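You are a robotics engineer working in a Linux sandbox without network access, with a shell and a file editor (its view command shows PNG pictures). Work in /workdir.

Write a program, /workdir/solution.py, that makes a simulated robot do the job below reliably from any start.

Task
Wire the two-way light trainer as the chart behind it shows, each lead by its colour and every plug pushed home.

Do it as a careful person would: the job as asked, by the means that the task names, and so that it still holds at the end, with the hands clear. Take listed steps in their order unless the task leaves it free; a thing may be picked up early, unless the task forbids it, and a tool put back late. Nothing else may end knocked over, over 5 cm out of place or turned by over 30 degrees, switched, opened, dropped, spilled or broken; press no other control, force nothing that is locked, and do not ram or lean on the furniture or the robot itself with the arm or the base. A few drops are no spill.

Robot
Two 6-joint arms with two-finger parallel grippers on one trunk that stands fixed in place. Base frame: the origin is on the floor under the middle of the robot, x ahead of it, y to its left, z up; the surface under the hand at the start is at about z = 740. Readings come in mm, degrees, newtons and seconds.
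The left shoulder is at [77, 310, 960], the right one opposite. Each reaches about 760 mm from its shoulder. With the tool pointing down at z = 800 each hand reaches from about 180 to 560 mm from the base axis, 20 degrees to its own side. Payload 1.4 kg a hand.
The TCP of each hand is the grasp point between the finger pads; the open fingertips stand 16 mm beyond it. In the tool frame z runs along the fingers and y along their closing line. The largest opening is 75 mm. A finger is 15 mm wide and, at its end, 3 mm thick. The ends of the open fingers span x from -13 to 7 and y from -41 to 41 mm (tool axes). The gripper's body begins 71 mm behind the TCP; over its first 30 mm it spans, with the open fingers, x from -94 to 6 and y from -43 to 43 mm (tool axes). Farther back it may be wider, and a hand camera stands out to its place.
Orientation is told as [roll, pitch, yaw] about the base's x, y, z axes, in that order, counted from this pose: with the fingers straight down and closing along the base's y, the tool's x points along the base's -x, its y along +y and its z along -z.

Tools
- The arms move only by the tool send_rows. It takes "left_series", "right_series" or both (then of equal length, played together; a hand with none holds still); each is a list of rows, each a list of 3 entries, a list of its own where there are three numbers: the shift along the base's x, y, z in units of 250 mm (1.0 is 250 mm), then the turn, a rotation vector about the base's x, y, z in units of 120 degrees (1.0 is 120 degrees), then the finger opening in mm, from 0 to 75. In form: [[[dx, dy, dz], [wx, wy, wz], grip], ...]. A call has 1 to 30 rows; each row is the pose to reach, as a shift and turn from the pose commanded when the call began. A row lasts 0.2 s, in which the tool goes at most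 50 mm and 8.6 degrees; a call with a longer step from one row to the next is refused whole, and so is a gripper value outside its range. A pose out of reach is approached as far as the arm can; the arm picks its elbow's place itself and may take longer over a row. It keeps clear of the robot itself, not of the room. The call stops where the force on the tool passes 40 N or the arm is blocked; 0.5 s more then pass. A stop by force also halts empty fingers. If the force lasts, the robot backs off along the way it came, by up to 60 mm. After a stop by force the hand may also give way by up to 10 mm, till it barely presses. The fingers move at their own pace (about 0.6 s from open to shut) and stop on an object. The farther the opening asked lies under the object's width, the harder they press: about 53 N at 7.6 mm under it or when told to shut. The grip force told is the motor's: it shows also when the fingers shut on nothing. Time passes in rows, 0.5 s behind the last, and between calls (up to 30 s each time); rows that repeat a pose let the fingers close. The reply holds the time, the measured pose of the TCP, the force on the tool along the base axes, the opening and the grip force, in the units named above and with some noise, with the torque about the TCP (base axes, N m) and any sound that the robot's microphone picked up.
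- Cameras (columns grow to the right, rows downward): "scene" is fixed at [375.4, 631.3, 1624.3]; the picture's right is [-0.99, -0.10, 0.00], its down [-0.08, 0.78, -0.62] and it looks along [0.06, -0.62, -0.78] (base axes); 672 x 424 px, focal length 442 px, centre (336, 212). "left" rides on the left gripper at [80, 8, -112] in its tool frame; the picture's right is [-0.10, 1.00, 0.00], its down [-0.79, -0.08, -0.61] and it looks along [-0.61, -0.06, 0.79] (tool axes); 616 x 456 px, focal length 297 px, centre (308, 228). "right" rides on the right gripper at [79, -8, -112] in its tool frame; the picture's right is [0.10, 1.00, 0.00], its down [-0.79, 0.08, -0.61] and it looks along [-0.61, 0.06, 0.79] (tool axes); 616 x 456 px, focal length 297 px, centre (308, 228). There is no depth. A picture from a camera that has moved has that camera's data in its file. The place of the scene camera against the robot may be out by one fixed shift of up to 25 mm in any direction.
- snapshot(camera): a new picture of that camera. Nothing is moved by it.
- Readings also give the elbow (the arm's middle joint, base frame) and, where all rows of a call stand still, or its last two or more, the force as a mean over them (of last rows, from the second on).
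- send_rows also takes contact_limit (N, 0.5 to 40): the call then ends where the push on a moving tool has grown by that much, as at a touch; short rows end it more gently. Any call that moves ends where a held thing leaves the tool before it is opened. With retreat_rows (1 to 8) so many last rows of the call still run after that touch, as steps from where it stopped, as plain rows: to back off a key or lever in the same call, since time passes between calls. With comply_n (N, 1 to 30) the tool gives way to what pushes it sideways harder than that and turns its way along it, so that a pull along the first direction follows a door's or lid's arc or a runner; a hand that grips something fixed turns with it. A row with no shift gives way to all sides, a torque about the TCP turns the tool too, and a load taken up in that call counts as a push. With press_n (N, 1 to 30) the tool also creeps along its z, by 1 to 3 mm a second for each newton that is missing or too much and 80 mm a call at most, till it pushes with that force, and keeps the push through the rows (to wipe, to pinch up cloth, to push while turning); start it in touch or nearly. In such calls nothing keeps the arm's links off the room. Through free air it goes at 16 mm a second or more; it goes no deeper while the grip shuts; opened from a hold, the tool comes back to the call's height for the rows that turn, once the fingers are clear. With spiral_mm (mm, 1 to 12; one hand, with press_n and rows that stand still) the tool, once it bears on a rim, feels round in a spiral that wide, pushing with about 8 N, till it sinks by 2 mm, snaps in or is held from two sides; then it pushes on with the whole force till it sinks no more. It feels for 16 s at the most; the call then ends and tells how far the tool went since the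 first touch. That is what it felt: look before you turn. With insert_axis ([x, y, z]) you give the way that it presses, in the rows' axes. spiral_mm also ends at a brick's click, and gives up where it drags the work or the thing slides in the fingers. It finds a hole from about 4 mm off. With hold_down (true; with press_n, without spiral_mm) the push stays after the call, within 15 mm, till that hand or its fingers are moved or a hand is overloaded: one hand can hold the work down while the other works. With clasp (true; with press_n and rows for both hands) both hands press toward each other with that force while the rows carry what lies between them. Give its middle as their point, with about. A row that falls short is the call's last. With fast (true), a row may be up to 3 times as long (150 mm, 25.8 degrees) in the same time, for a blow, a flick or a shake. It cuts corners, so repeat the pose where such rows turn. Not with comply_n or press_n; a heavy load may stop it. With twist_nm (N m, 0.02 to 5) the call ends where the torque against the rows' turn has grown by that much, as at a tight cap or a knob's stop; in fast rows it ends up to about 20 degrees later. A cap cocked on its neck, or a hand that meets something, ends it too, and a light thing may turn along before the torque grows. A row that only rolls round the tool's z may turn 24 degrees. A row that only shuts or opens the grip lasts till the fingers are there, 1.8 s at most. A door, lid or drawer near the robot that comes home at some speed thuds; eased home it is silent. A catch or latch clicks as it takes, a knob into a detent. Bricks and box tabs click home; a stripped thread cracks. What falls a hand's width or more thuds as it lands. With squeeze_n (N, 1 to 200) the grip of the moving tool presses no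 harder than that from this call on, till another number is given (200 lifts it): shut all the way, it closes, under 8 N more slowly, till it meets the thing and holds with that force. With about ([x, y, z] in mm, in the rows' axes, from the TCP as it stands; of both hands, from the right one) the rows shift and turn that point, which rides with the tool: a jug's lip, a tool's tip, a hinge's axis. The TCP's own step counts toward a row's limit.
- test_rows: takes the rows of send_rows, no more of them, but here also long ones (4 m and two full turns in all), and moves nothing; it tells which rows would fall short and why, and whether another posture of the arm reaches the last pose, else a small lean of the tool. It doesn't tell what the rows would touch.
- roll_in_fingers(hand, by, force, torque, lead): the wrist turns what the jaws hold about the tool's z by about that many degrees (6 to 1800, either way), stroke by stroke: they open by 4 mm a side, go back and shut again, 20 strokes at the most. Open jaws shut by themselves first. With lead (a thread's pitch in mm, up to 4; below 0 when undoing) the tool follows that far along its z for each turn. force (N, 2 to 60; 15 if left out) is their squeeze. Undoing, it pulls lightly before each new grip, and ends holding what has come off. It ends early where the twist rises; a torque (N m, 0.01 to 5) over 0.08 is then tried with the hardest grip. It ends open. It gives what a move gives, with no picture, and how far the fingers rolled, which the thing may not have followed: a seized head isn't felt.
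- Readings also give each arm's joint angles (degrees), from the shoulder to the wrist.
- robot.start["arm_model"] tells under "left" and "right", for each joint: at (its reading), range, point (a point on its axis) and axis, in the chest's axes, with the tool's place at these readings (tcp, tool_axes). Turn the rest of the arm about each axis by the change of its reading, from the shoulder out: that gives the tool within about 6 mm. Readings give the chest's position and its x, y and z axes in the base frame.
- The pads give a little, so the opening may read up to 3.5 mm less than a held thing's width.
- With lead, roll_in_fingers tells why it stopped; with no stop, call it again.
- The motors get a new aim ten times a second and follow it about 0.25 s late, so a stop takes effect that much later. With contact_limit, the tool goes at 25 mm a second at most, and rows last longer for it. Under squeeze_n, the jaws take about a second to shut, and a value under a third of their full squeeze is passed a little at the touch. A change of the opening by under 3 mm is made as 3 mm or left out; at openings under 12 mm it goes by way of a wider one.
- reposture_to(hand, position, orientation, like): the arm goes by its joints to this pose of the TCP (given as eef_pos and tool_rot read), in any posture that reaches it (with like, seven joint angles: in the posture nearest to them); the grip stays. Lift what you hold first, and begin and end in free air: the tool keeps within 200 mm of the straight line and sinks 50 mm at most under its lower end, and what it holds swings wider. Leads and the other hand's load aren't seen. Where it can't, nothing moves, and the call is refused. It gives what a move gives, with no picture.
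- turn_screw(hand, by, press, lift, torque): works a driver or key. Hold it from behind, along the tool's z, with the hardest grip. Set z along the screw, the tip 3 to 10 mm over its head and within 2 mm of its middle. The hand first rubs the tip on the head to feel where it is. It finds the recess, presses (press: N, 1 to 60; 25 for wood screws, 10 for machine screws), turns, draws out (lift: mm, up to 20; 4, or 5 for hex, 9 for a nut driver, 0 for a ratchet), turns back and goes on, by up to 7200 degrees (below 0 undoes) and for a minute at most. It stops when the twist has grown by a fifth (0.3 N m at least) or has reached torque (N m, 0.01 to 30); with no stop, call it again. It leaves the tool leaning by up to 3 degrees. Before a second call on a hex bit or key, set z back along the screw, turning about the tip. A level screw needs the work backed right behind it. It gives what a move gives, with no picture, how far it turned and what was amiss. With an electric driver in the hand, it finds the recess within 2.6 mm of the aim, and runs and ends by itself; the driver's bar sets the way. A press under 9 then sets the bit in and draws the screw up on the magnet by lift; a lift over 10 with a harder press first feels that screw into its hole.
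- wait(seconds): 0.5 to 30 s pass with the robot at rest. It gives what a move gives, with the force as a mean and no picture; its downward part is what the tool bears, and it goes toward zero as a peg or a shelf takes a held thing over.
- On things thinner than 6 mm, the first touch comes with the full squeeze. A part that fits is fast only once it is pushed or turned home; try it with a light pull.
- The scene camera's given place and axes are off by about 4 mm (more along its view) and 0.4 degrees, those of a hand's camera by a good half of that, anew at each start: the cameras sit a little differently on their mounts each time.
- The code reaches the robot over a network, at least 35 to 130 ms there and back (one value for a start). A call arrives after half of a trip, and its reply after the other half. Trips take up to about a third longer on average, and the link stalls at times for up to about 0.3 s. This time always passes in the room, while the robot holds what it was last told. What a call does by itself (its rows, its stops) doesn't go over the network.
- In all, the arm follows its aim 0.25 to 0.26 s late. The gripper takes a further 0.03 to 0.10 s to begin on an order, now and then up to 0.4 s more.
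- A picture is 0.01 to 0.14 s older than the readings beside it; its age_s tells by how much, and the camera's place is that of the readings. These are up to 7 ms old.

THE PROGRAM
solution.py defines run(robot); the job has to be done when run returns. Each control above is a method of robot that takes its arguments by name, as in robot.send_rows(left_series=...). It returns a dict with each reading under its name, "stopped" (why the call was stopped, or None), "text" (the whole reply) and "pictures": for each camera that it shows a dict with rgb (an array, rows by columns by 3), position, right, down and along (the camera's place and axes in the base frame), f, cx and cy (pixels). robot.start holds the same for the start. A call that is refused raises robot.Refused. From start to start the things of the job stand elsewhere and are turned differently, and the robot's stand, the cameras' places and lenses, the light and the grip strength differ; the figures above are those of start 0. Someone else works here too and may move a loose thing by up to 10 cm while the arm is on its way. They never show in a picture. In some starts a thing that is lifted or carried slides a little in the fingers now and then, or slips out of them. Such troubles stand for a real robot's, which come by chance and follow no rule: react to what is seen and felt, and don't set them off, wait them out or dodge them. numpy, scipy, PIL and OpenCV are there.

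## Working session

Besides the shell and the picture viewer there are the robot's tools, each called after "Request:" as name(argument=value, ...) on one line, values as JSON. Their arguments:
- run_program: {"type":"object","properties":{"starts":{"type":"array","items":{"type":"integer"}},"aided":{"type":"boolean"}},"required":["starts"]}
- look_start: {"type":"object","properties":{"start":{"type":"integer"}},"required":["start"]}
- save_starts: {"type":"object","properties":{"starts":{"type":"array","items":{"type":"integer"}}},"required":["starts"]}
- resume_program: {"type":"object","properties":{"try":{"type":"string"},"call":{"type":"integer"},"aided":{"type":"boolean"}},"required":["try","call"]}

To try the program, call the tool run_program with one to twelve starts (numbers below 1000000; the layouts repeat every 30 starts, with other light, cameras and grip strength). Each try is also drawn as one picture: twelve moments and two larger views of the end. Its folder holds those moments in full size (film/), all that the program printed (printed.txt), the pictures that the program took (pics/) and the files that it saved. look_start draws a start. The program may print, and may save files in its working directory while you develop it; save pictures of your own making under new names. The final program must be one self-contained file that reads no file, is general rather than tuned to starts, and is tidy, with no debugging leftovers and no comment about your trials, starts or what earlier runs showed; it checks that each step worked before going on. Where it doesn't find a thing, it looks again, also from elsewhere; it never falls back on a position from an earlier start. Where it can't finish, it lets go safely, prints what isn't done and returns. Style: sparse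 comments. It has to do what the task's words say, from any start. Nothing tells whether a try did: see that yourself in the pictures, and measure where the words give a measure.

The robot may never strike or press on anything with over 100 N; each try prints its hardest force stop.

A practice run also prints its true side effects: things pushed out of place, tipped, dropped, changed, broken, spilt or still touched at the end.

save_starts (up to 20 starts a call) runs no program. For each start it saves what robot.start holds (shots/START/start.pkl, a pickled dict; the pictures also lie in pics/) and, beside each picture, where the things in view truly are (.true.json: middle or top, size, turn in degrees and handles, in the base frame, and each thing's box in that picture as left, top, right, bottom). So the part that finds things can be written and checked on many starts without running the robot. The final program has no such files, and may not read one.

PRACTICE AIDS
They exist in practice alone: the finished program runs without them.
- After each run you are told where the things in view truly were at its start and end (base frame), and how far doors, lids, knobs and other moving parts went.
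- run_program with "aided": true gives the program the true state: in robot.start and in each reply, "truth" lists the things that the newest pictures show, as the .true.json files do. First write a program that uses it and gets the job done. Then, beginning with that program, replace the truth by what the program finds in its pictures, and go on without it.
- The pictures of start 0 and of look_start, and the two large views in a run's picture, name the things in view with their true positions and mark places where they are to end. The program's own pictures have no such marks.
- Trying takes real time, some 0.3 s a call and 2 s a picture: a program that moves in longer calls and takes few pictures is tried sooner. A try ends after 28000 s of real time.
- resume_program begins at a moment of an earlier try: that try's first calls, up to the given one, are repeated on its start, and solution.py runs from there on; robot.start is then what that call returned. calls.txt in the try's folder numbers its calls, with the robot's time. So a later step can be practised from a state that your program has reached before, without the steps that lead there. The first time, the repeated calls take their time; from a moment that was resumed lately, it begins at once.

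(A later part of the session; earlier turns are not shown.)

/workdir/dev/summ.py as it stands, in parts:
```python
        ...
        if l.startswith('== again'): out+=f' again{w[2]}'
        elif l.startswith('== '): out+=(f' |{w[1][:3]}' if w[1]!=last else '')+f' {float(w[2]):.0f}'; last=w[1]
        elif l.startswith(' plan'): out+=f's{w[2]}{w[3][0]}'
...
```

Request:
run_program(starts=[3,6,11,13,15,17,7,14,5,29], aided=true)

```text
start 3: the program ran to its end; ended at 1036 s after 639 calls; force stops 0; side effects: none; picture: runs/025_start3/film.png
truly, at the start (base frame, mm): brown patch lead middle [625.0, 293.0, 743.0]; black patch lead middle [577.0, -521.0, 743.0]; black plug middle [573.0, -416.0, 746.0], turned -11.0 degrees; black plug middle [618.0, -424.0, 746.0], turned -11.0 degrees; grey patch lead middle [530.0, 287.0, 744.0]; grey plug middle [558.0, 183.0, 746.0], turned -178.0 degrees; grey plug middle [514.0, 184.0, 746.0], turned -177.0 degrees; orange patch lead middle [497.0, -568.0, 743.0]; orange plug middle [483.0, -464.0, 746.0], turned -4.0 degrees; orange plug middle [529.0, -467.0, 746.0], turned -4.0 degrees; blue patch lead middle [376.0, -380.0, 742.0]; blue plug middle [368.0, -225.0, 746.0], turned -5.0 degrees; blue plug middle [414.0, -229.0, 746.0], turned -5.0 degrees; green patch lead middle [461.0, 247.0, 743.0]; green plug middle [444.0, 81.0, 746.0], turned 166.0 degrees; green plug middle [398.0, 86.0, 746.0], turned 165.0 degrees
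truly, at the end (base frame, mm): brown patch lead middle [413.0, 6.0, 762.0]; brown plug middle [513.0, 33.0, 780.0], turned -90.0 degrees; brown plug middle [513.0, -21.0, 780.0], turned -90.0 degrees; black patch lead middle [412.0, -102.0, 768.0]; black plug middle [513.0, -57.0, 780.0], turned -90.0 degrees; black plug middle [513.0, -147.0, 780.0], turned -90.0 degrees; grey patch lead middle [429.0, -114.0, 762.0]; grey plug middle [513.0, -93.0, 780.0], turned -89.0 degrees; grey plug middle [513.0, -183.0, 780.0], turned -90.0 degrees; orange patch lead middle [415.0, -250.0, 767.0]; orange plug middle [513.0, -273.0, 780.0], turned 140.0 degrees; orange plug middle [513.0, -219.0, 780.0], turned -90.0 degrees; blue patch lead middle [407.0, -119.0, 755.0]; blue plug middle [513.0, 69.0, 780.0], turned -90.0 degrees; blue plug middle [513.0, -309.0, 780.0], turned -90.0 degrees; green patch lead middle [407.0, -118.0, 759.0]
All plugs are home.

start 6: the program ran to its end; ended at 1620 s after 1026 calls; force stops 0; side effects: none; picture: runs/025_start6/film.png
truly, at the start (base frame, mm): brown patch lead middle [586.0, 376.0, 743.0]; brown plug middle [602.0, 272.0, 746.0], turned 176.0 degrees; brown plug middle [556.0, 275.0, 746.0], turned 176.0 degrees; black patch lead middle [674.0, -492.0, 743.0]; black plug middle [621.0, -400.0, 746.0], turned 17.0 degrees; black plug middle [665.0, -387.0, 746.0], turned 17.0 degrees; grey patch lead middle [397.0, 302.0, 744.0]; grey plug middle [471.0, 222.0, 747.0], turned -149.0 degrees; grey plug middle [428.0, 203.0, 746.0], turned -149.0 degrees; orange patch lead middle [435.0, -395.0, 743.0]; orange plug middle [413.0, -292.0, 746.0], turned 0.0 degrees; orange plug middle [459.0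, -292.0, 746.0], turned 0.0 degrees; blue patch lead middle [383.0, -283.0, 742.0]; blue plug middle [396.0, -131.0, 746.0], turned -10.0 degrees; blue plug middle [442.0, -139.0, 746.0], turned -10.0 degrees; green patch lead middle [428.0, 226.0, 742.0]
truly, at the end (base frame, mm): brown patch lead middle [363.0, 55.0, 761.0]; brown plug middle [463.0, 83.0, 780.0], turned -90.0 degrees; brown plug middle [463.0, 29.0, 780.0], turned -90.0 degrees; black patch lead middle [372.0, -52.0, 763.0]; black plug middle [463.0, -97.0, 780.0], turned -90.0 degrees; black plug middle [463.0, -7.0, 780.0], turned -90.0 degrees; grey patch lead middle [373.0, -85.0, 761.0]; grey plug middle [463.0, -133.0, 780.0], turned -90.0 degrees; grey plug middle [462.0, -43.0, 780.0], turned -90.0 degrees; orange patch lead middle [369.0, -168.0, 764.0]; orange plug middle [463.0, -223.0, 780.0], turned -20.0 degrees; orange plug middle [463.0, -169.0, 780.0], turned -90.0 degrees; blue patch lead middle [358.0, -70.0, 756.0]; blue plug middle [463.0, 119.0, 780.0], turned -90.0 degrees; blue plug middle [463.0, -259.0, 780.0], turned -90.0 degrees; green patch lead middle [356.0, -69.0, 756.0]
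All plugs are home.

start 11: the program ran to its end; ended at 1605 s after 959 calls; force stops 0; side effects: none; picture: runs/025_start11/film.png
truly, at the start (base frame, mm): brown patch lead middle [666.0, 328.0, 743.0]; brown plug middle [648.0, 224.0, 746.0], turned 158.0 degrees; brown plug middle [606.0, 241.0, 746.0], turned 158.0 degrees; black patch lead middle [647.0, -479.0, 743.0]; black plug middle [647.0, -373.0, 746.0], turned -13.0 degrees; black plug middle [692.0, -383.0, 746.0], turned -13.0 degrees; grey patch lead middle [433.0, 354.0, 743.0]; grey plug middle [510.0, 281.0, 746.0], turned -146.0 degrees; grey plug middle [472.0, 256.0, 746.0], turned -146.0 degrees; orange patch lead middle [439.0, -465.0, 744.0]; orange plug middle [420.0, -362.0, 746.0], turned -1.0 degrees; orange plug middle [465.0, -363.0, 746.0], turned -3.0 degrees; blue patch lead middle [465.0, -366.0, 742.0]; blue plug middle [436.0, -214.0, 746.0], turned 3.0 degrees; blue plug middle [482.0, -212.0, 746.0], turned 3.0 degrees; green patch lead middle [350.0, 215.0, 740.0]
truly, at the end (base frame, mm): brown patch lead middle [413.0, 56.0, 762.0]; brown plug middle [513.0, 83.0, 780.0], turned -90.0 degrees; brown plug middle [513.0, 29.0, 780.0], turned -90.0 degrees; black patch lead middle [443.0, -96.0, 797.0]; black plug middle [513.0, -97.0, 780.0], turned -90.0 degrees; black plug middle [512.0, -7.0, 780.0], turned 88.0 degrees; grey patch lead middle [432.0, -107.0, 785.0]; grey plug middle [513.0, -133.0, 780.0], turned -98.0 degrees; grey plug middle [513.0, -43.0, 780.0], turned -90.0 degrees; orange patch lead middle [452.0, -171.0, 787.0]; orange plug middle [513.0, -223.0, 780.0], turned -90.0 degrees; orange plug middle [513.0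, -169.0, 780.0], turned 1.0 degrees; blue patch lead middle [424.0, -96.0, 756.0]; blue plug middle [513.0, 119.0, 780.0], turned -90.0 degrees; blue plug middle [513.0, -259.0, 780.0], turned -90.0 degrees; green patch lead middle [441.0, -82.0, 769.0]
All plugs are home.

start 13: the program ran to its end; ended at 2201 s after 1313 calls; force stops 0; side effects: none; picture: runs/025_start13/film.png
truly, at the start (base frame, mm): brown patch lead middle [565.0, 474.0, 743.0]; brown plug middle [630.0, 391.0, 746.0], turned -155.0 degrees; brown plug middle [588.0, 371.0, 746.0], turned -155.0 degrees; black patch lead middle [709.0, -398.0, 743.0]; black plug middle [670.0, -300.0, 746.0], turned 9.0 degrees; black plug middle [715.0, -292.0, 746.0], turned 9.0 degrees; grey patch lead middle [396.0, 416.0, 743.0]; grey plug middle [410.0, 311.0, 746.0], turned 175.0 degrees; grey plug middle [364.0, 315.0, 746.0], turned 175.0 degrees; orange patch lead middle [523.0, -390.0, 743.0]; orange plug middle [473.0, -295.0, 746.0], turned 18.0 degrees; orange plug middle [518.0, -286.0, 746.0], turned 15.0 degrees; blue patch lead middle [496.0, -352.0, 744.0]; blue plug middle [427.0, -259.0, 746.0], turned 2.0 degrees; blue plug middle [442.0, -181.0, 746.0], turned 21.0 degrees; green patch lead middle [404.0, 261.0, 744.0]
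truly, at the end (base frame, mm): brown patch lead middle [417.0, 132.0, 778.0]; brown plug middle [513.0, 183.0, 780.0], turned -90.0 degrees; brown plug middle [513.0, 129.0, 780.0], turned -90.0 degrees; black patch lead middle [421.0, 44.0, 767.0]; black plug middle [513.0, 3.0, 780.0], turned -90.0 degrees; black plug middle [513.0, 93.0, 780.0], turned -20.0 degrees; grey patch lead middle [427.0, 20.0, 772.0]; grey plug middle [513.0, 57.0, 780.0], turned -90.0 degrees; grey plug middle [513.0, -33.0, 780.0], turned -90.0 degrees; orange patch lead middle [414.0, -95.0, 761.0]; orange plug middle [513.0, -69.0, 780.0], turned -90.0 degrees; orange plug middle [513.0, -123.0, 780.0], turned -90.0 degrees; blue patch lead middle [402.0, 30.0, 767.0]; blue plug middle [513.0, 219.0, 780.0], turned 90.0 degrees; blue plug middle [513.0, -159.0, 780.0], turned -33.0 degrees; green patch lead middle [513.0, 210.0, 798.0]
TimeoutError
Not done: green to socket 12

start 15: the program ran to its end; ended at 1001 s after 605 calls; force stops 0; side effects: none; picture: runs/025_start15/film.png
truly, at the start (base frame, mm): brown patch lead middle [614.0, 423.0, 744.0]; brown plug middle [684.0, 344.0, 746.0], turned -151.0 degrees; brown plug middle [644.0, 322.0, 746.0], turned -152.0 degrees; black patch lead middle [618.0, -432.0, 743.0]; black plug middle [574.0, -336.0, 746.0], turned 12.0 degrees; black plug middle [619.0, -327.0, 746.0], turned 12.0 degrees; grey patch lead middle [514.0, 359.0, 743.0]; grey plug middle [509.0, 254.0, 746.0], turned 162.0 degrees; grey plug middle [464.0, 265.0, 746.0], turned 166.0 degrees; orange patch lead middle [538.0, -489.0, 743.0]; orange plug middle [487.0, -396.0, 746.0], turned 16.0 degrees; orange plug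 middle [531.0, -383.0, 746.0], turned 16.0 degrees; blue patch lead middle [419.0, -331.0, 742.0]; blue plug middle [417.0, -176.0, 746.0], turned -8.0 degrees; blue plug middle [462.0, -182.0, 746.0], turned -8.0 degrees; green patch lead middle [519.0, 328.0, 743.0]
truly, at the end (base frame, mm): brown patch lead middle [418.0, 102.0, 762.0]; brown plug middle [513.0, 79.0, 780.0], turned -122.0 degrees; brown plug middle [513.0, 133.0, 780.0], turned -90.0 degrees; black patch lead middle [421.0, -1.0, 765.0]; black plug middle [513.0, -47.0, 780.0], turned -90.0 degrees; black plug middle [513.0, 43.0, 780.0], turned -90.0 degrees; grey patch lead middle [414.0, -38.0, 760.0]; grey plug middle [513.0, 7.0, 780.0], turned -90.0 degrees; grey plug middle [513.0, -83.0, 780.0], turned -90.0 degrees; orange patch lead middle [415.0, -150.0, 768.0]; orange plug middle [513.0, -173.0, 780.0], turned 74.0 degrees; orange plug middle [513.0, -119.0, 780.0], turned -90.0 degrees; blue patch lead middle [406.0, -22.0, 759.0]; blue plug middle [513.0, 169.0, 780.0], turned -90.0 degrees; blue plug middle [513.0, -209.0, 780.0], turned -90.0 degrees; green patch lead middle [404.0, -21.0, 759.0]
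All plugs are home.

start 17: the program ran to its end; ended at 1430 s after 964 calls; force stops 2, the hardest at 74 N; side effects: tw brown lead was torn off its end; picture: runs/025_start17/film.png
truly, at the start (base frame, mm): brown patch lead middle [743.0, -177.0, 743.0]; brown plug middle [691.0, -269.0, 746.0], turned 138.0 degrees; brown plug middle [657.0, -238.0, 746.0], turned 138.0 degrees; black patch lead middle [151.0, -754.0, 743.0]; black plug middle [211.0, -667.0, 746.0], turned -48.0 degrees; black plug middle [242.0, -702.0, 746.0], turned -48.0 degrees; grey patch lead middle [623.0, -79.0, 743.0]; grey plug middle [627.0, -185.0, 746.0], turned 169.0 degrees; grey plug middle [581.0, -176.0, 746.0], turned 169.0 degrees; orange patch lead middle [82.0, -694.0, 743.0]; orange plug middle [148.0, -613.0, 746.0], turned -52.0 degrees; orange plug middle [177.0, -649.0, 746.0], turned -52.0 degrees; blue patch lead middle [175.0, -515.0, 742.0]; blue plug middle [271.0, -393.0, 746.0], turned -47.0 degrees; blue plug middle [302.0, -426.0, 746.0], turned -47.0 degrees; green patch lead middle [622.0, -143.0, 745.0]
truly, at the end (base frame, mm): brown patch lead middle [487.0, -212.0, 756.0]; brown plug middle [455.0, -459.0, 744.0], turned 34.0 degrees; brown plug middle [454.0, -342.0, 780.0], turned -10.0 degrees; black patch lead middle [326.0, -333.0, 775.0]; black plug middle [365.0, -431.0, 780.0], turned -168.0 degrees; black plug middle [428.0, -368.0, 780.0], turned -135.0 degrees; grey patch lead middle [301.0, -364.0, 764.0]; grey plug middle [339.0, -457.0, 780.0], turned 45.0 degrees; grey plug middle [403.0, -393.0, 780.0], turned -135.0 degrees; orange patch lead middle [223.0, -427.0, 763.0]; orange plug middle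 [314.0, -482.0, 780.0], turned -134.0 degrees; orange plug middle [271.0, -516.0, 780.0], turned -135.0 degrees; blue patch lead middle [307.0, -335.0, 755.0]; blue plug middle [517.0, -279.0, 780.0], turned -135.0 degrees; blue plug middle [247.0, -542.0, 780.0], turned -136.0 degrees; green patch lead middle [311.0, -331.0, 751.0]
Not done: blue to socket 11, brown to socket 3, orange to socket 10

start 7: the program ran to its end; ended at 919 s after 566 calls; force stops 0; side effects: none; picture: runs/025_start7/film.png
truly, at the start (base frame, mm): brown patch lead middle [639.0, 460.0, 743.0]; brown plug middle [640.0, 355.0, 746.0], turned 168.0 degrees; brown plug middle [595.0, 364.0, 746.0], turned 168.0 degrees; black patch lead middle [537.0, -435.0, 743.0]; black plug middle [500.0, -336.0, 746.0], turned 8.0 degrees; black plug middle [545.0, -329.0, 746.0], turned 8.0 degrees; grey patch lead middle [446.0, 441.0, 743.0]; grey plug middle [481.0, 341.0, 746.0], turned -173.0 degrees; grey plug middle [436.0, 336.0, 746.0], turned -173.0 degrees; orange patch lead middle [373.0, -404.0, 743.0]; orange plug middle [372.0, -298.0, 746.0], turned -12.0 degrees; orange plug middle [417.0, -309.0, 746.0], turned -11.0 degrees; blue patch lead middle [368.0, -364.0, 743.0]; blue plug middle [388.0, -210.0, 746.0], turned -15.0 degrees; blue plug middle [433.0, -223.0, 746.0], turned -16.0 degrees; green patch lead middle [392.0, 398.0, 742.0]
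truly, at the end (base frame, mm): brown patch lead middle [363.0, 156.0, 762.0]; brown plug middle [463.0, 129.0, 780.0], turned -90.0 degrees; black patch lead middle [370.0, 54.0, 765.0]; black plug middle [463.0, 3.0, 780.0], turned -90.0 degrees; black plug middle [463.0, 93.0, 780.0], turned -8.0 degrees; grey patch lead middle [362.0, 11.0, 767.0]; grey plug middle [463.0, 57.0, 780.0], turned -90.0 degrees; grey plug middle [463.0, -33.0, 780.0], turned -90.0 degrees; orange patch lead middle [367.0, -94.0, 764.0]; orange plug middle [463.0, -123.0, 780.0], turned -90.0 degrees; orange plug middle [463.0, -69.0, 780.0], turned -48.0 degrees; blue patch lead middle [392.0, 31.0, 762.0]; blue plug middle [463.0, -159.0, 780.0], turned -91.0 degrees; green patch lead middle [403.0, 28.0, 767.0]; green plug middle [463.0, -195.0, 780.0], turned -91.0 degrees; brown banded coil middle [380.0, 594.0, 766.0], turned -90.0 degrees
All plugs are home.

start 14: the program ran to its end; ended at 1104 s after 703 calls; force stops 0; side effects: none; picture: runs/025_start14/film.png
truly, at the start (base frame, mm): brown patch lead middle [666.0, 442.0, 743.0]; brown plug middle [655.0, 337.0, 746.0], turned 161.0 degrees; brown plug middle [612.0, 351.0, 746.0], turned 161.0 degrees; black patch lead middle [644.0, -457.0, 743.0]; black plug middle [643.0, -351.0, 746.0], turned -12.0 degrees; black plug middle [688.0, -361.0, 746.0], turned -12.0 degrees; grey patch lead middle [569.0, 385.0, 743.0]; grey plug middle [607.0, 287.0, 746.0], turned -172.0 degrees; grey plug middle [561.0, 280.0, 746.0], turned -172.0 degrees; orange patch lead middle [554.0, -424.0, 745.0]; orange plug middle [491.0, -340.0, 746.0], turned 25.0 degrees; orange plug middle [533.0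, -319.0, 746.0], turned 24.0 degrees; blue patch lead middle [532.0, -388.0, 743.0]; blue plug middle [430.0, -271.0, 746.0], turned 34.0 degrees; blue plug middle [469.0, -246.0, 746.0], turned 34.0 degrees; green patch lead middle [439.0, 305.0, 742.0]
truly, at the end (base frame, mm): brown patch lead middle [413.0, 106.0, 762.0]; brown plug middle [513.0, 133.0, 780.0], turned -90.0 degrees; brown plug middle [513.0, 79.0, 780.0], turned -90.0 degrees; black patch lead middle [419.0, -2.0, 769.0]; black plug middle [513.0, -47.0, 780.0], turned -90.0 degrees; black plug middle [513.0, 43.0, 780.0], turned 37.0 degrees; grey patch lead middle [414.0, -38.0, 761.0]; grey plug middle [513.0, 7.0, 780.0], turned -90.0 degrees; grey plug middle [513.0, -83.0, 780.0], turned -90.0 degrees; orange patch lead middle [414.0, -144.0, 760.0]; orange plug middle [513.0, -119.0, 780.0], turned -90.0 degrees; orange plug middle [513.0, -173.0, 780.0], turned -91.0 degrees; blue patch lead middle [561.0, -245.0, 790.0]; blue plug middle [491.0, -188.0, 774.0], turned -59.0 degrees; blue plug middle [513.0, -209.0, 780.0], turned -17.0 degrees; green patch lead middle [406.0, -15.0, 760.0]
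Not done: blue to socket 2

start 5: the program ran to its end; ended at 1016 s after 607 calls; force stops 0; side effects: none; picture: runs/025_start5/film.png
truly, at the start (base frame, mm): brown patch lead middle [484.0, 402.0, 743.0]; brown plug middle [521.0, 303.0, 746.0], turned -147.0 degrees; black patch lead middle [569.0, -442.0, 743.0]; black plug middle [519.0, -348.0, 746.0], turned 15.0 degrees; black plug middle [564.0, -336.0, 746.0], turned 15.0 degrees; grey patch lead middle [384.0, 319.0, 744.0]; grey plug middle [404.0, 215.0, 746.0], turned 178.0 degrees; grey plug middle [358.0, 218.0, 746.0], turned 178.0 degrees; orange patch lead middle [495.0, -449.0, 743.0]; orange plug middle [427.0, -368.0, 746.0], turned 27.0 degrees; orange plug middle [468.0, -347.0, 746.0], turned 27.0 degrees; blue patch lead middle [355.0, -350.0, 742.0]; blue plug middle [384.0, -198.0, 746.0], turned -19.0 degrees; blue plug middle [428.0, -213.0, 746.0], turned -19.0 degrees; green patch lead middle [403.0, 314.0, 742.0]; green plug middle [434.0, 147.0, 746.0], turned -177.0 degrees
truly, at the end (base frame, mm): brown patch lead middle [363.0, 106.0, 762.0]; brown plug middle [463.0, 133.0, 780.0], turned -90.0 degrees; brown plug middle [463.0, 79.0, 780.0], turned -90.0 degrees; black patch lead middle [363.0, -1.0, 764.0]; black plug middle [463.0, 43.0, 780.0], turned -90.0 degrees; black plug middle [463.0, -47.0, 780.0], turned -90.0 degrees; grey patch lead middle [364.0, -37.0, 761.0]; grey plug middle [463.0, 7.0, 780.0], turned -90.0 degrees; grey plug middle [463.0, -83.0, 780.0], turned -90.0 degrees; orange patch lead middle [363.0, -150.0, 769.0]; orange plug middle [463.0, -173.0, 780.0], turned 90.0 degrees; orange plug middle [463.0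, -119.0, 780.0], turned -89.0 degrees; blue patch lead middle [359.0, -23.0, 752.0]; blue plug middle [463.0, 169.0, 780.0], turned -90.0 degrees; blue plug middle [463.0, -209.0, 780.0], turned -90.0 degrees; green patch lead middle [356.0, -19.0, 756.0]
All plugs are home.

start 29: the program ran to its end; ended at 1103 s after 695 calls; force stops 1, the hardest at 40 N; side effects: tw green lead b on the floor; picture: runs/025_start29/film.png
truly, at the start (base frame, mm): brown patch lead middle [542.0, 493.0, 743.0]; brown plug middle [548.0, 388.0, 746.0], turned 170.0 degrees; brown plug middle [502.0, 396.0, 746.0], turned 170.0 degrees; black patch lead middle [526.0, -435.0, 743.0]; black plug middle [525.0, -329.0, 746.0], turned -13.0 degrees; black plug middle [570.0, -339.0, 746.0], turned -13.0 degrees; grey patch lead middle [334.0, 388.0, 744.0]; grey plug middle [363.0, 281.0, 746.0], turned -178.0 degrees; grey plug middle [294.0, 290.0, 746.0], turned 175.0 degrees; orange patch lead middle [393.0, -324.0, 744.0]; orange plug middle [370.0, -226.0, 746.0], turned -4.0 degrees; orange plug middle [416.0, -218.0, 746.0], turned -2.0 degrees; blue patch lead middle [404.0, -313.0, 742.0]; blue plug middle [382.0, -159.0, 746.0], turned 1.0 degrees; blue plug middle [432.0, -161.0, 746.0], turned -1.0 degrees; green patch lead middle [310.0, 264.0, 742.0]
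truly, at the end (base frame, mm): brown patch lead middle [366.0, 158.0, 766.0]; brown plug middle [463.0, 129.0, 780.0], turned -90.0 degrees; brown plug middle [463.0, 183.0, 780.0], turned -138.0 degrees; black patch lead middle [364.0, 44.0, 773.0]; black plug middle [463.0, 3.0, 780.0], turned -90.0 degrees; black plug middle [463.0, 93.0, 780.0], turned 90.0 degrees; grey patch lead middle [365.0, 22.0, 761.0]; grey plug middle [463.0, 57.0, 780.0], turned -90.0 degrees; grey plug middle [463.0, -33.0, 780.0], turned -90.0 degrees; orange patch lead middle [373.0, -71.0, 786.0]; orange plug middle [463.0, -123.0, 780.0], turned 94.0 degrees; orange plug middle [463.0, -69.0, 780.0], turned -90.0 degrees; blue patch lead middle [358.0, 23.0, 758.0]; blue plug middle [463.0, 219.0, 780.0], turned -90.0 degrees; blue plug middle [463.0, -159.0, 780.0], turned -90.0 degrees; wing nut middle [500.0, 575.0, 749.0], turned -82.0 degrees
Not done: green to socket 1, green to socket 12
```

```bash
cd /workdir/dev; sed -i "s/w\[1\]\[:3\]/w[1][:3].replace('gre','grn' if w[1]=='green' else 'gry')/" summ.py; python3 summ.py 025 | sed 's/\.p/p/g; s/ again/ A/g' | cut -c1-720
```

```text
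start3:  |gry 50s7lp3* 130s5rp1* |blu 176s10r...p1* |grn 252s0lp2* |blu 305s1rp3? A1p3* |grn 394s11lR 430s11rR!CAUGHT 468s11rp1* |bla 512s6r!NOTTHERE 536s6rp1* 607s4lp3? A4p2* |bro 683s3lp2* 768s2lp1* |ora 813s8rp3? A8p1* 904s9rp3? A9p2* g1=0.9 A1p3? END 1036.4 [] 
start5:  |gry 52s7lp2* 122s5rp1* |grn 173s0lp1* |blu 224s10rp3? A10p1* |grn 294s11lp1* |blu 348s1l!STAND 374s1l!STAND 403s1ltT 426s1l...p3? A1p1* |bla 533s6rp3? A6p2* 651s4lp1* |bro 693s3lp3? A3p2* 789s2l.p1* |ora 842s8rp1* 909s9rp1* g8=1.5 A8p3? END 1015.9 [] 
start6:  |grn 58s0l..........R!NOPIN 217s0lp3? A0p1* |blu 298s10rp3? A10p1* 373s1rR!LINE |gry 421s5lp1* 496s7lp2* |grn 556s11rR |blu 596s1lp2* |grn 648s11rp3* |bla 701s6r.p1* 797s4rp3? A4p1* |bro 876s3lp1* 962s2rp2* |ora 1013s8rR!CAUGHT 1064s8r!NOTTHERE 1078s8r!NOTTHERE 1094s8r..........R!NOPIN 1255s8r..........R!NOPIN 1412s8rp3? A8p1* 1504s9r...p3? A9p1* END 1619.6 [] 
start7:  |ora 56s9r.p2* 138s8rp1* |grn 179s0l.p2* |blu 247s10r.p3* |grn 308s11lp1* |blu 361s1rp2* |bla 420s6rp1* 506s4rp2* |gry 562s7lp1* 642s5rp2* |bro 694s3l.p1* 791s2l...p1* g6=0.9 A6p3? END 919.3 [] 
start11:  |grn 55s0l!NOTTHERE 72s0lp1* |blu 119s1r!NOTTHERE 132s10r!NOTTHERE 142s10rp1* |grn 190s11rp1* |blu 243s1rp3?p1* |bla 308s6rp1* 380s4rR!HELD 415s4rp2* |gry 465s5lp3? A5p2* 572s7rp3? A7p2* |bro 664s3lp3? A3p1* 782s2lp1* |ora 830s9rt!NOTTHERE 870s9rtT!CAUGHT 919s9rtT 956s8rR!CAUGHT 1002s9r.p3? A9p1* 1104s8rt..........R!CAUGHT 1270s8rt!NOTTHERE 1299s8rt!EMPTY 1318s8rt!NOTTHERE g1=1.6 A1p3? 1381s8rt!NOTTHERE 1402s8rtT 1429s8rR!CAUGHT 1463s8rtT!CAUGHT 1484s8rR!CAUGHT 1518s8rp3? A8p1* END 1604.8 [] 
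start13:  |gry 53s5lp1* 121s7lp3? A7p3* |ora 205s9rp3? A9p1* 310s8lp3? A8p2* |grn 385s0l.p3? A0p1* |blu 467s1r..p1* |grn 547s11l!EMPTY 570s11lR!CAUGHT 616s11r!NOTTHERE 629s11rR!CAUGHT |blu 653s10rp2* |grn 701t!EMPTY 744t!EMPTY 784t!EMPTY 822t!EMPTY |bla 859s6r!REACH 881s6r!REACH 902s6r!REACH 922s6r!REACH 942s6r!REACH 962s6rp3? A6p1* 1088s4lp3? A4p1* |bro 1155s3lp1* 1231s2lp3? A2p1* |grn 1315tT!EMPTY 1360s11rt!NOTTHERE 1392s11rt!NOTTHERE 1427s11rt!NOTTHERE 1463s11rt!NOTTHERE 1504s11rtT!CAUGHT 1552s11r!NOTTHERE 1581s11rt!NOTTHERE 1614s11rtT!CAUGHT 1677s11rtT!CAUGHT 1729s11rt!NOTTHERE 1762s11rtR!HELD 1823s11rt!NOTTHERE 1852s11rt!NOTTHERE 1883s11rt!NOTTHERE 1891s11rt!NOTTHERE 1919s11rt!NOTTHERE 1950s11rt!NOTTHERE 2
start14:  |ora 52s9rtT 82s9rp3? A9p1* 173s8rp3? A8p1* |grn 248s0lp2* |blu 295s10rR 333s10rp3? A10p1* |grn 403s11lR 439s11rp1* |blu 485t!LOST |bla 502s6rp1* 579s4rp3? A4p1* |gry 668s7l...p1* 785s5lp2* |bro 829s3lp3? A3p1* 924s2lp1* |blu 982t!LOST 1012t!LOST 1042t!LOST 1072t!LOST END 1104.2 [1] 
start15:  |gry 51s7lp3? A7p1* 144s5lp3? A5p3* |bro 217s2lp3? A2p2* 327s3l.p1* |blu 382s10rp1* |grn 430s0lp3? A0p2* |blu 506s1lp3? A1p1* |grn 582s11rp1* |bla 634s6rp1* 715s4rp3? A4p2* |ora 796s8rp1* 865s9rp3? A9p2* g11=1.2 A11p3? END 1001.1 [] 
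start17:  |blu 33s1rp3? A1p2* 108s10rR 137s10rp3?!NOARM |gry 184s5rp1*!NOARM 249s7rp3?!NOARM A7p1* |grn 318s11r....p3?R!NOTIN!NOARM 429s11rp3?!NOARM A11p1* 498s0rtT!NOARM 520s0r...p1*!NOARM |bla 595s4r...p3?!NOARM A4p1* 719s6rp1*!NOARM |bro 761t!EMPTY!NOARM 798s3rRR!CAUGHT!NOARM 857s3rR!UNCLEAN!NOARM 905s3rtR!CAUGHT!NOARM 968s3r....p2*!NOARM 1104t!LOST!NOARM |ora 1122s8rp3?!NOARM A8p3? 1217s9rtp3?!NOARM!NOARM g8=4.3 g9=6.7 g10=5.4 A8p2*!NOARM!NOARM |bro 1305t!LOST!NOARM!NOARM g9=6.7 g10=5.3!NOARM!NOARM 1336t!LOST!NOARM!NOARM g9=6.6 g10=5.3!NOARM!NOARM 1367t!LOST!NOARM!NOARM g9=6.8 g10=5.3!NOARM!NOARM 1399t!LOST!NOARM!NOARM g9=6.7 g10=5.4 END 1430.1 [2, 9, 10] 
start29:  |gry 54s5lp3? A5p2* 156s7lp3? A7p1* |ora 244s8r.p2* 328s9lp1* |grn 377t!LOST |blu 400s10r.p1* 459s1lR!CAUGHT 491s1ltT 532s1l...p1* |bla 614s6rp2* 697s4rR 736s4lR!UNCLEAN 767s4lp3? A4p2* |bro 834s3lp3* 913s2lp3* |grn 978t!LOST 1007t!LOST 1038t!LOST 1069t!LOST END 1103.0 [0, 11] 
```

```bash
cd /workdir/dev && wc -l p*_*.py && cat cfg.sh mk.sh lg.sh && python3 summ.py 025
```

```text
  169 p1_geom.py
  203 p2_arm.py
  179 p3_face.py
  246 p4_plug.py
   52 p4b_hand.py
  132 p5_move.py
  271 p6_plan.py
  615 p7_job.py
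 1867 total
#!/bin/bash
# cfg.sh LIMIT ONLY FILM
cd /workdir/dev; sed -i "s/^LOG, LIMIT, ONLY, FILM = .*/LOG, LIMIT, ONLY, FILM = [], $1, $2, $3  #DBG/" p1_geom.py; ./mk.sh
#!/bin/bash
# usage: mk.sh parts... -> solution.py
cd /workdir/dev; cat p[1-9]*_*.py > ../solution.py; python3 -m py_compile ../solution.py && wc -l ../solution.py
#!/bin/bash
# lg.sh run from to [extra-exclude]
awk -v a=$2 -v b=$3 '/^== /{t=($2=="again")?$NF:$3} t+0>=a && t+0<=b' /workdir/runs/*$1/dbg.txt | grep -v "sight\|     true$\|shift\|${4:-zzzz}" | sed 's#turn/tilt/roll/skew##; s/\.0\b//g; s/, /,/g' | cut -c1-150
start3:  |gry 50s7l.p3* 130s5r.p1* |blu 176s10r....p1* |grn 252s0l.p2* |blu 305s1r.p3? again1p3* |grn 394s11lR 430s11rR!CAUGHT 468s11r.p1* |bla 512s6r!NOTTHERE 536s6r.p1* 607s4l.p3? again4p2* |bro 683s3l.p2* 768s2l.p1* |ora 813s8r.p3? again8p1* 904s9r.p3? again9p2* g1=0.9 again1p3? END 1036.4 [] 
start5:  |gry 52s7l.p2* 122s5r.p1* |grn 173s0l.p1* |blu 224s10r.p3? again10p1* |grn 294s11l.p1* |blu 348s1l!STAND 374s1l!STAND 403s1ltT 426s1l....p3? again1p1* |bla 533s6r.p3? again6p2* 651s4l.p1* |bro 693s3l.p3? again3p2* 789s2l..p1* |ora 842s8r.p1* 909s9r.p1* g8=1.5 again8p3? END 1015.9 [] 
start6:  |grn 58s0l..........R!NOPIN 217s0l.p3? again0p1* |blu 298s10r.p3? again10p1* 373s1rR!LINE |gry 421s5l.p1* 496s7l.p2* |grn 556s11rR |blu 596s1l.p2* |grn 648s11r.p3* |bla 701s6r..p1* 797s4r.p3? again4p1* |bro 876s3l.p1* 962s2r.p2* |ora 1013s8rR!CAUGHT 1064s8r!NOTTHERE 1078s8r!NOTTHERE 1094s8r..........R!NOPIN 1255s8r..........R!NOPIN 1412s8r.p3? again8p1* 1504s9r....p3? again9p1* END 1619.6 [] 
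start7:  |ora 56s9r..p2* 138s8r.p1* |grn 179s0l..p2* |blu 247s10r..p3* |grn 308s11l.p1* |blu 361s1r.p2* |bla 420s6r.p1* 506s4r.p2* |gry 562s7l.p1* 642s5r.p2* |bro 694s3l..p1* 791s2l....p1* g6=0.9 again6p3? END 919.3 [] 
start11:  |grn 55s0l!NOTTHERE 72s0l.p1* |blu 119s1r!NOTTHERE 132s10r!NOTTHERE 142s10r.p1* |grn 190s11r.p1* |blu 243s1r.p3?p1* |bla 308s6r.p1* 380s4rR!HELD 415s4r.p2* |gry 465s5l.p3? again5p2* 572s7r.p3? again7p2* |bro 664s3l.p3? again3p1* 782s2l.p1* |ora 830s9rt!NOTTHERE 870s9rtT!CAUGHT 919s9rtT 956s8rR!CAUGHT 1002s9r..p3? again9p1* 1104s8rt..........R!CAUGHT 1270s8rt!NOTTHERE 1299s8rt!EMPTY 1318s8rt!NOTTHERE g1=1.6 again1p3? 1381s8rt!NOTTHERE 1402s8rtT 1429s8rR!CAUGHT 1463s8rtT!CAUGHT 1484s8rR!CAUGHT 1518s8r.p3? again8p1* END 1604.8 [] 
start13:  |gry 53s5l.p1* 121s7l.p3? again7p3* |ora 205s9r.p3? again9p1* 310s8l.p3? again8p2* |grn 385s0l..p3? again0p1* |blu 467s1r...p1* |grn 547s11l!EMPTY 570s11lR!CAUGHT 616s11r!NOTTHERE 629s11rR!CAUGHT |blu 653s10r.p2* |grn 701t!EMPTY 744t!EMPTY 784t!EMPTY 822t!EMPTY |bla 859s6r!REACH 881s6r!REACH 902s6r!REACH 922s6r!REACH 942s6r!REACH 962s6r.p3? again6p1* 1088s4l.p3? again4p1* |bro 1155s3l.p1* 1231s2l.p3? again2p1* |grn 1315tT!EMPTY 1360s11rt!NOTTHERE 1392s11rt!NOTTHERE 1427s11rt!NOTTHERE 1463s11rt!NOTTHERE 1504s11rtT!CAUGHT 1552s11r!NOTTHERE 1581s11rt!NOTTHERE 1614s11rtT!CAUGHT 1677s11rtT!CAUGHT 1729s11rt!NOTTHERE 1762s11rtR!HELD 1823s11rt!NOTTHERE 1852s11rt!NOTTHERE 1883s11rt!NOTTHERE 1891s11rt!NOTTHERE 1919s11rt!NOTTHERE 1950s11rt!NOTTHERE 2001s11rt!NOTTHERE 2029s11rt!NOTTHERE 2057s11rt!NOTTHERE 2087s11rt!NOTTHERE 2118s11rt!NOTTHERE 2146s11rt!NOTTHERE 2174s11rt!NOTTHERE END 2201.4 [11] 
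start14:  |ora 52s9rtT 82s9r.p3? again9p1* 173s8r.p3? again8p1* |grn 248s0l.p2* |blu 295s10rR 333s10r.p3? again10p1* |grn 403s11lR 439s11r.p1* |blu 485t!LOST |bla 502s6r.p1* 579s4r.p3? again4p1* |gry 668s7l....p1* 785s5l.p2* |bro 829s3l.p3? again3p1* 924s2l.p1* |blu 982t!LOST 1012t!LOST 1042t!LOST 1072t!LOST END 1104.2 [1] 
start15:  |gry 51s7l.p3? again7p1* 144s5l.p3? again5p3* |bro 217s2l.p3? again2p2* 327s3l..p1* |blu 382s10r.p1* |grn 430s0l.p3? again0p2* |blu 506s1l.p3? again1p1* |grn 582s11r.p1* |bla 634s6r.p1* 715s4r.p3? again4p2* |ora 796s8r.p1* 865s9r.p3? again9p2* g11=1.2 again11p3? END 1001.1 [] 
start17:  |blu 33s1r.p3? again1p2* 108s10rR 137s10r.p3?!NOARM |gry 184s5r.p1*!NOARM 249s7r.p3?!NOARM again7p1* |grn 318s11r.....p3?R!NOTIN!NOARM 429s11r.p3?!NOARM again11p1* 498s0rtT!NOARM 520s0r....p1*!NOARM |bla 595s4r....p3?!NOARM again4p1* 719s6r.p1*!NOARM |bro 761t!EMPTY!NOARM 798s3rRR!CAUGHT!NOARM 857s3rR!UNCLEAN!NOARM 905s3rtR!CAUGHT!NOARM 968s3r.....p2*!NOARM 1104t!LOST!NOARM |ora 1122s8r.p3?!NOARM again8p3? 1217s9rt.p3?!NOARM!NOARM g8=4.3 g9=6.7 g10=5.4 again8p2*!NOARM!NOARM |bro 1305t!LOST!NOARM!NOARM g9=6.7 g10=5.3!NOARM!NOARM 1336t!LOST!NOARM!NOARM g9=6.6 g10=5.3!NOARM!NOARM 1367t!LOST!NOARM!NOARM g9=6.8 g10=5.3!NOARM!NOARM 1399t!LOST!NOARM!NOARM g9=6.7 g10=5.4 END 1430.1 [2, 9, 10] 
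start29:  |gry 54s5l.p3? again5p2* 156s7l.p3? again7p1* |ora 244s8r..p2* 328s9l.p1* |grn 377t!LOST |blu 400s10r..p1* 459s1lR!CAUGHT 491s1ltT 532s1l....p1* |bla 614s6r.p2* 697s4rR 736s4lR!UNCLEAN 767s4l.p3? again4p2* |bro 834s3l.p3* 913s2l.p3* |grn 978t!LOST 1007t!LOST 1038t!LOST 1069t!LOST END 1103.0 [0, 11] 
```

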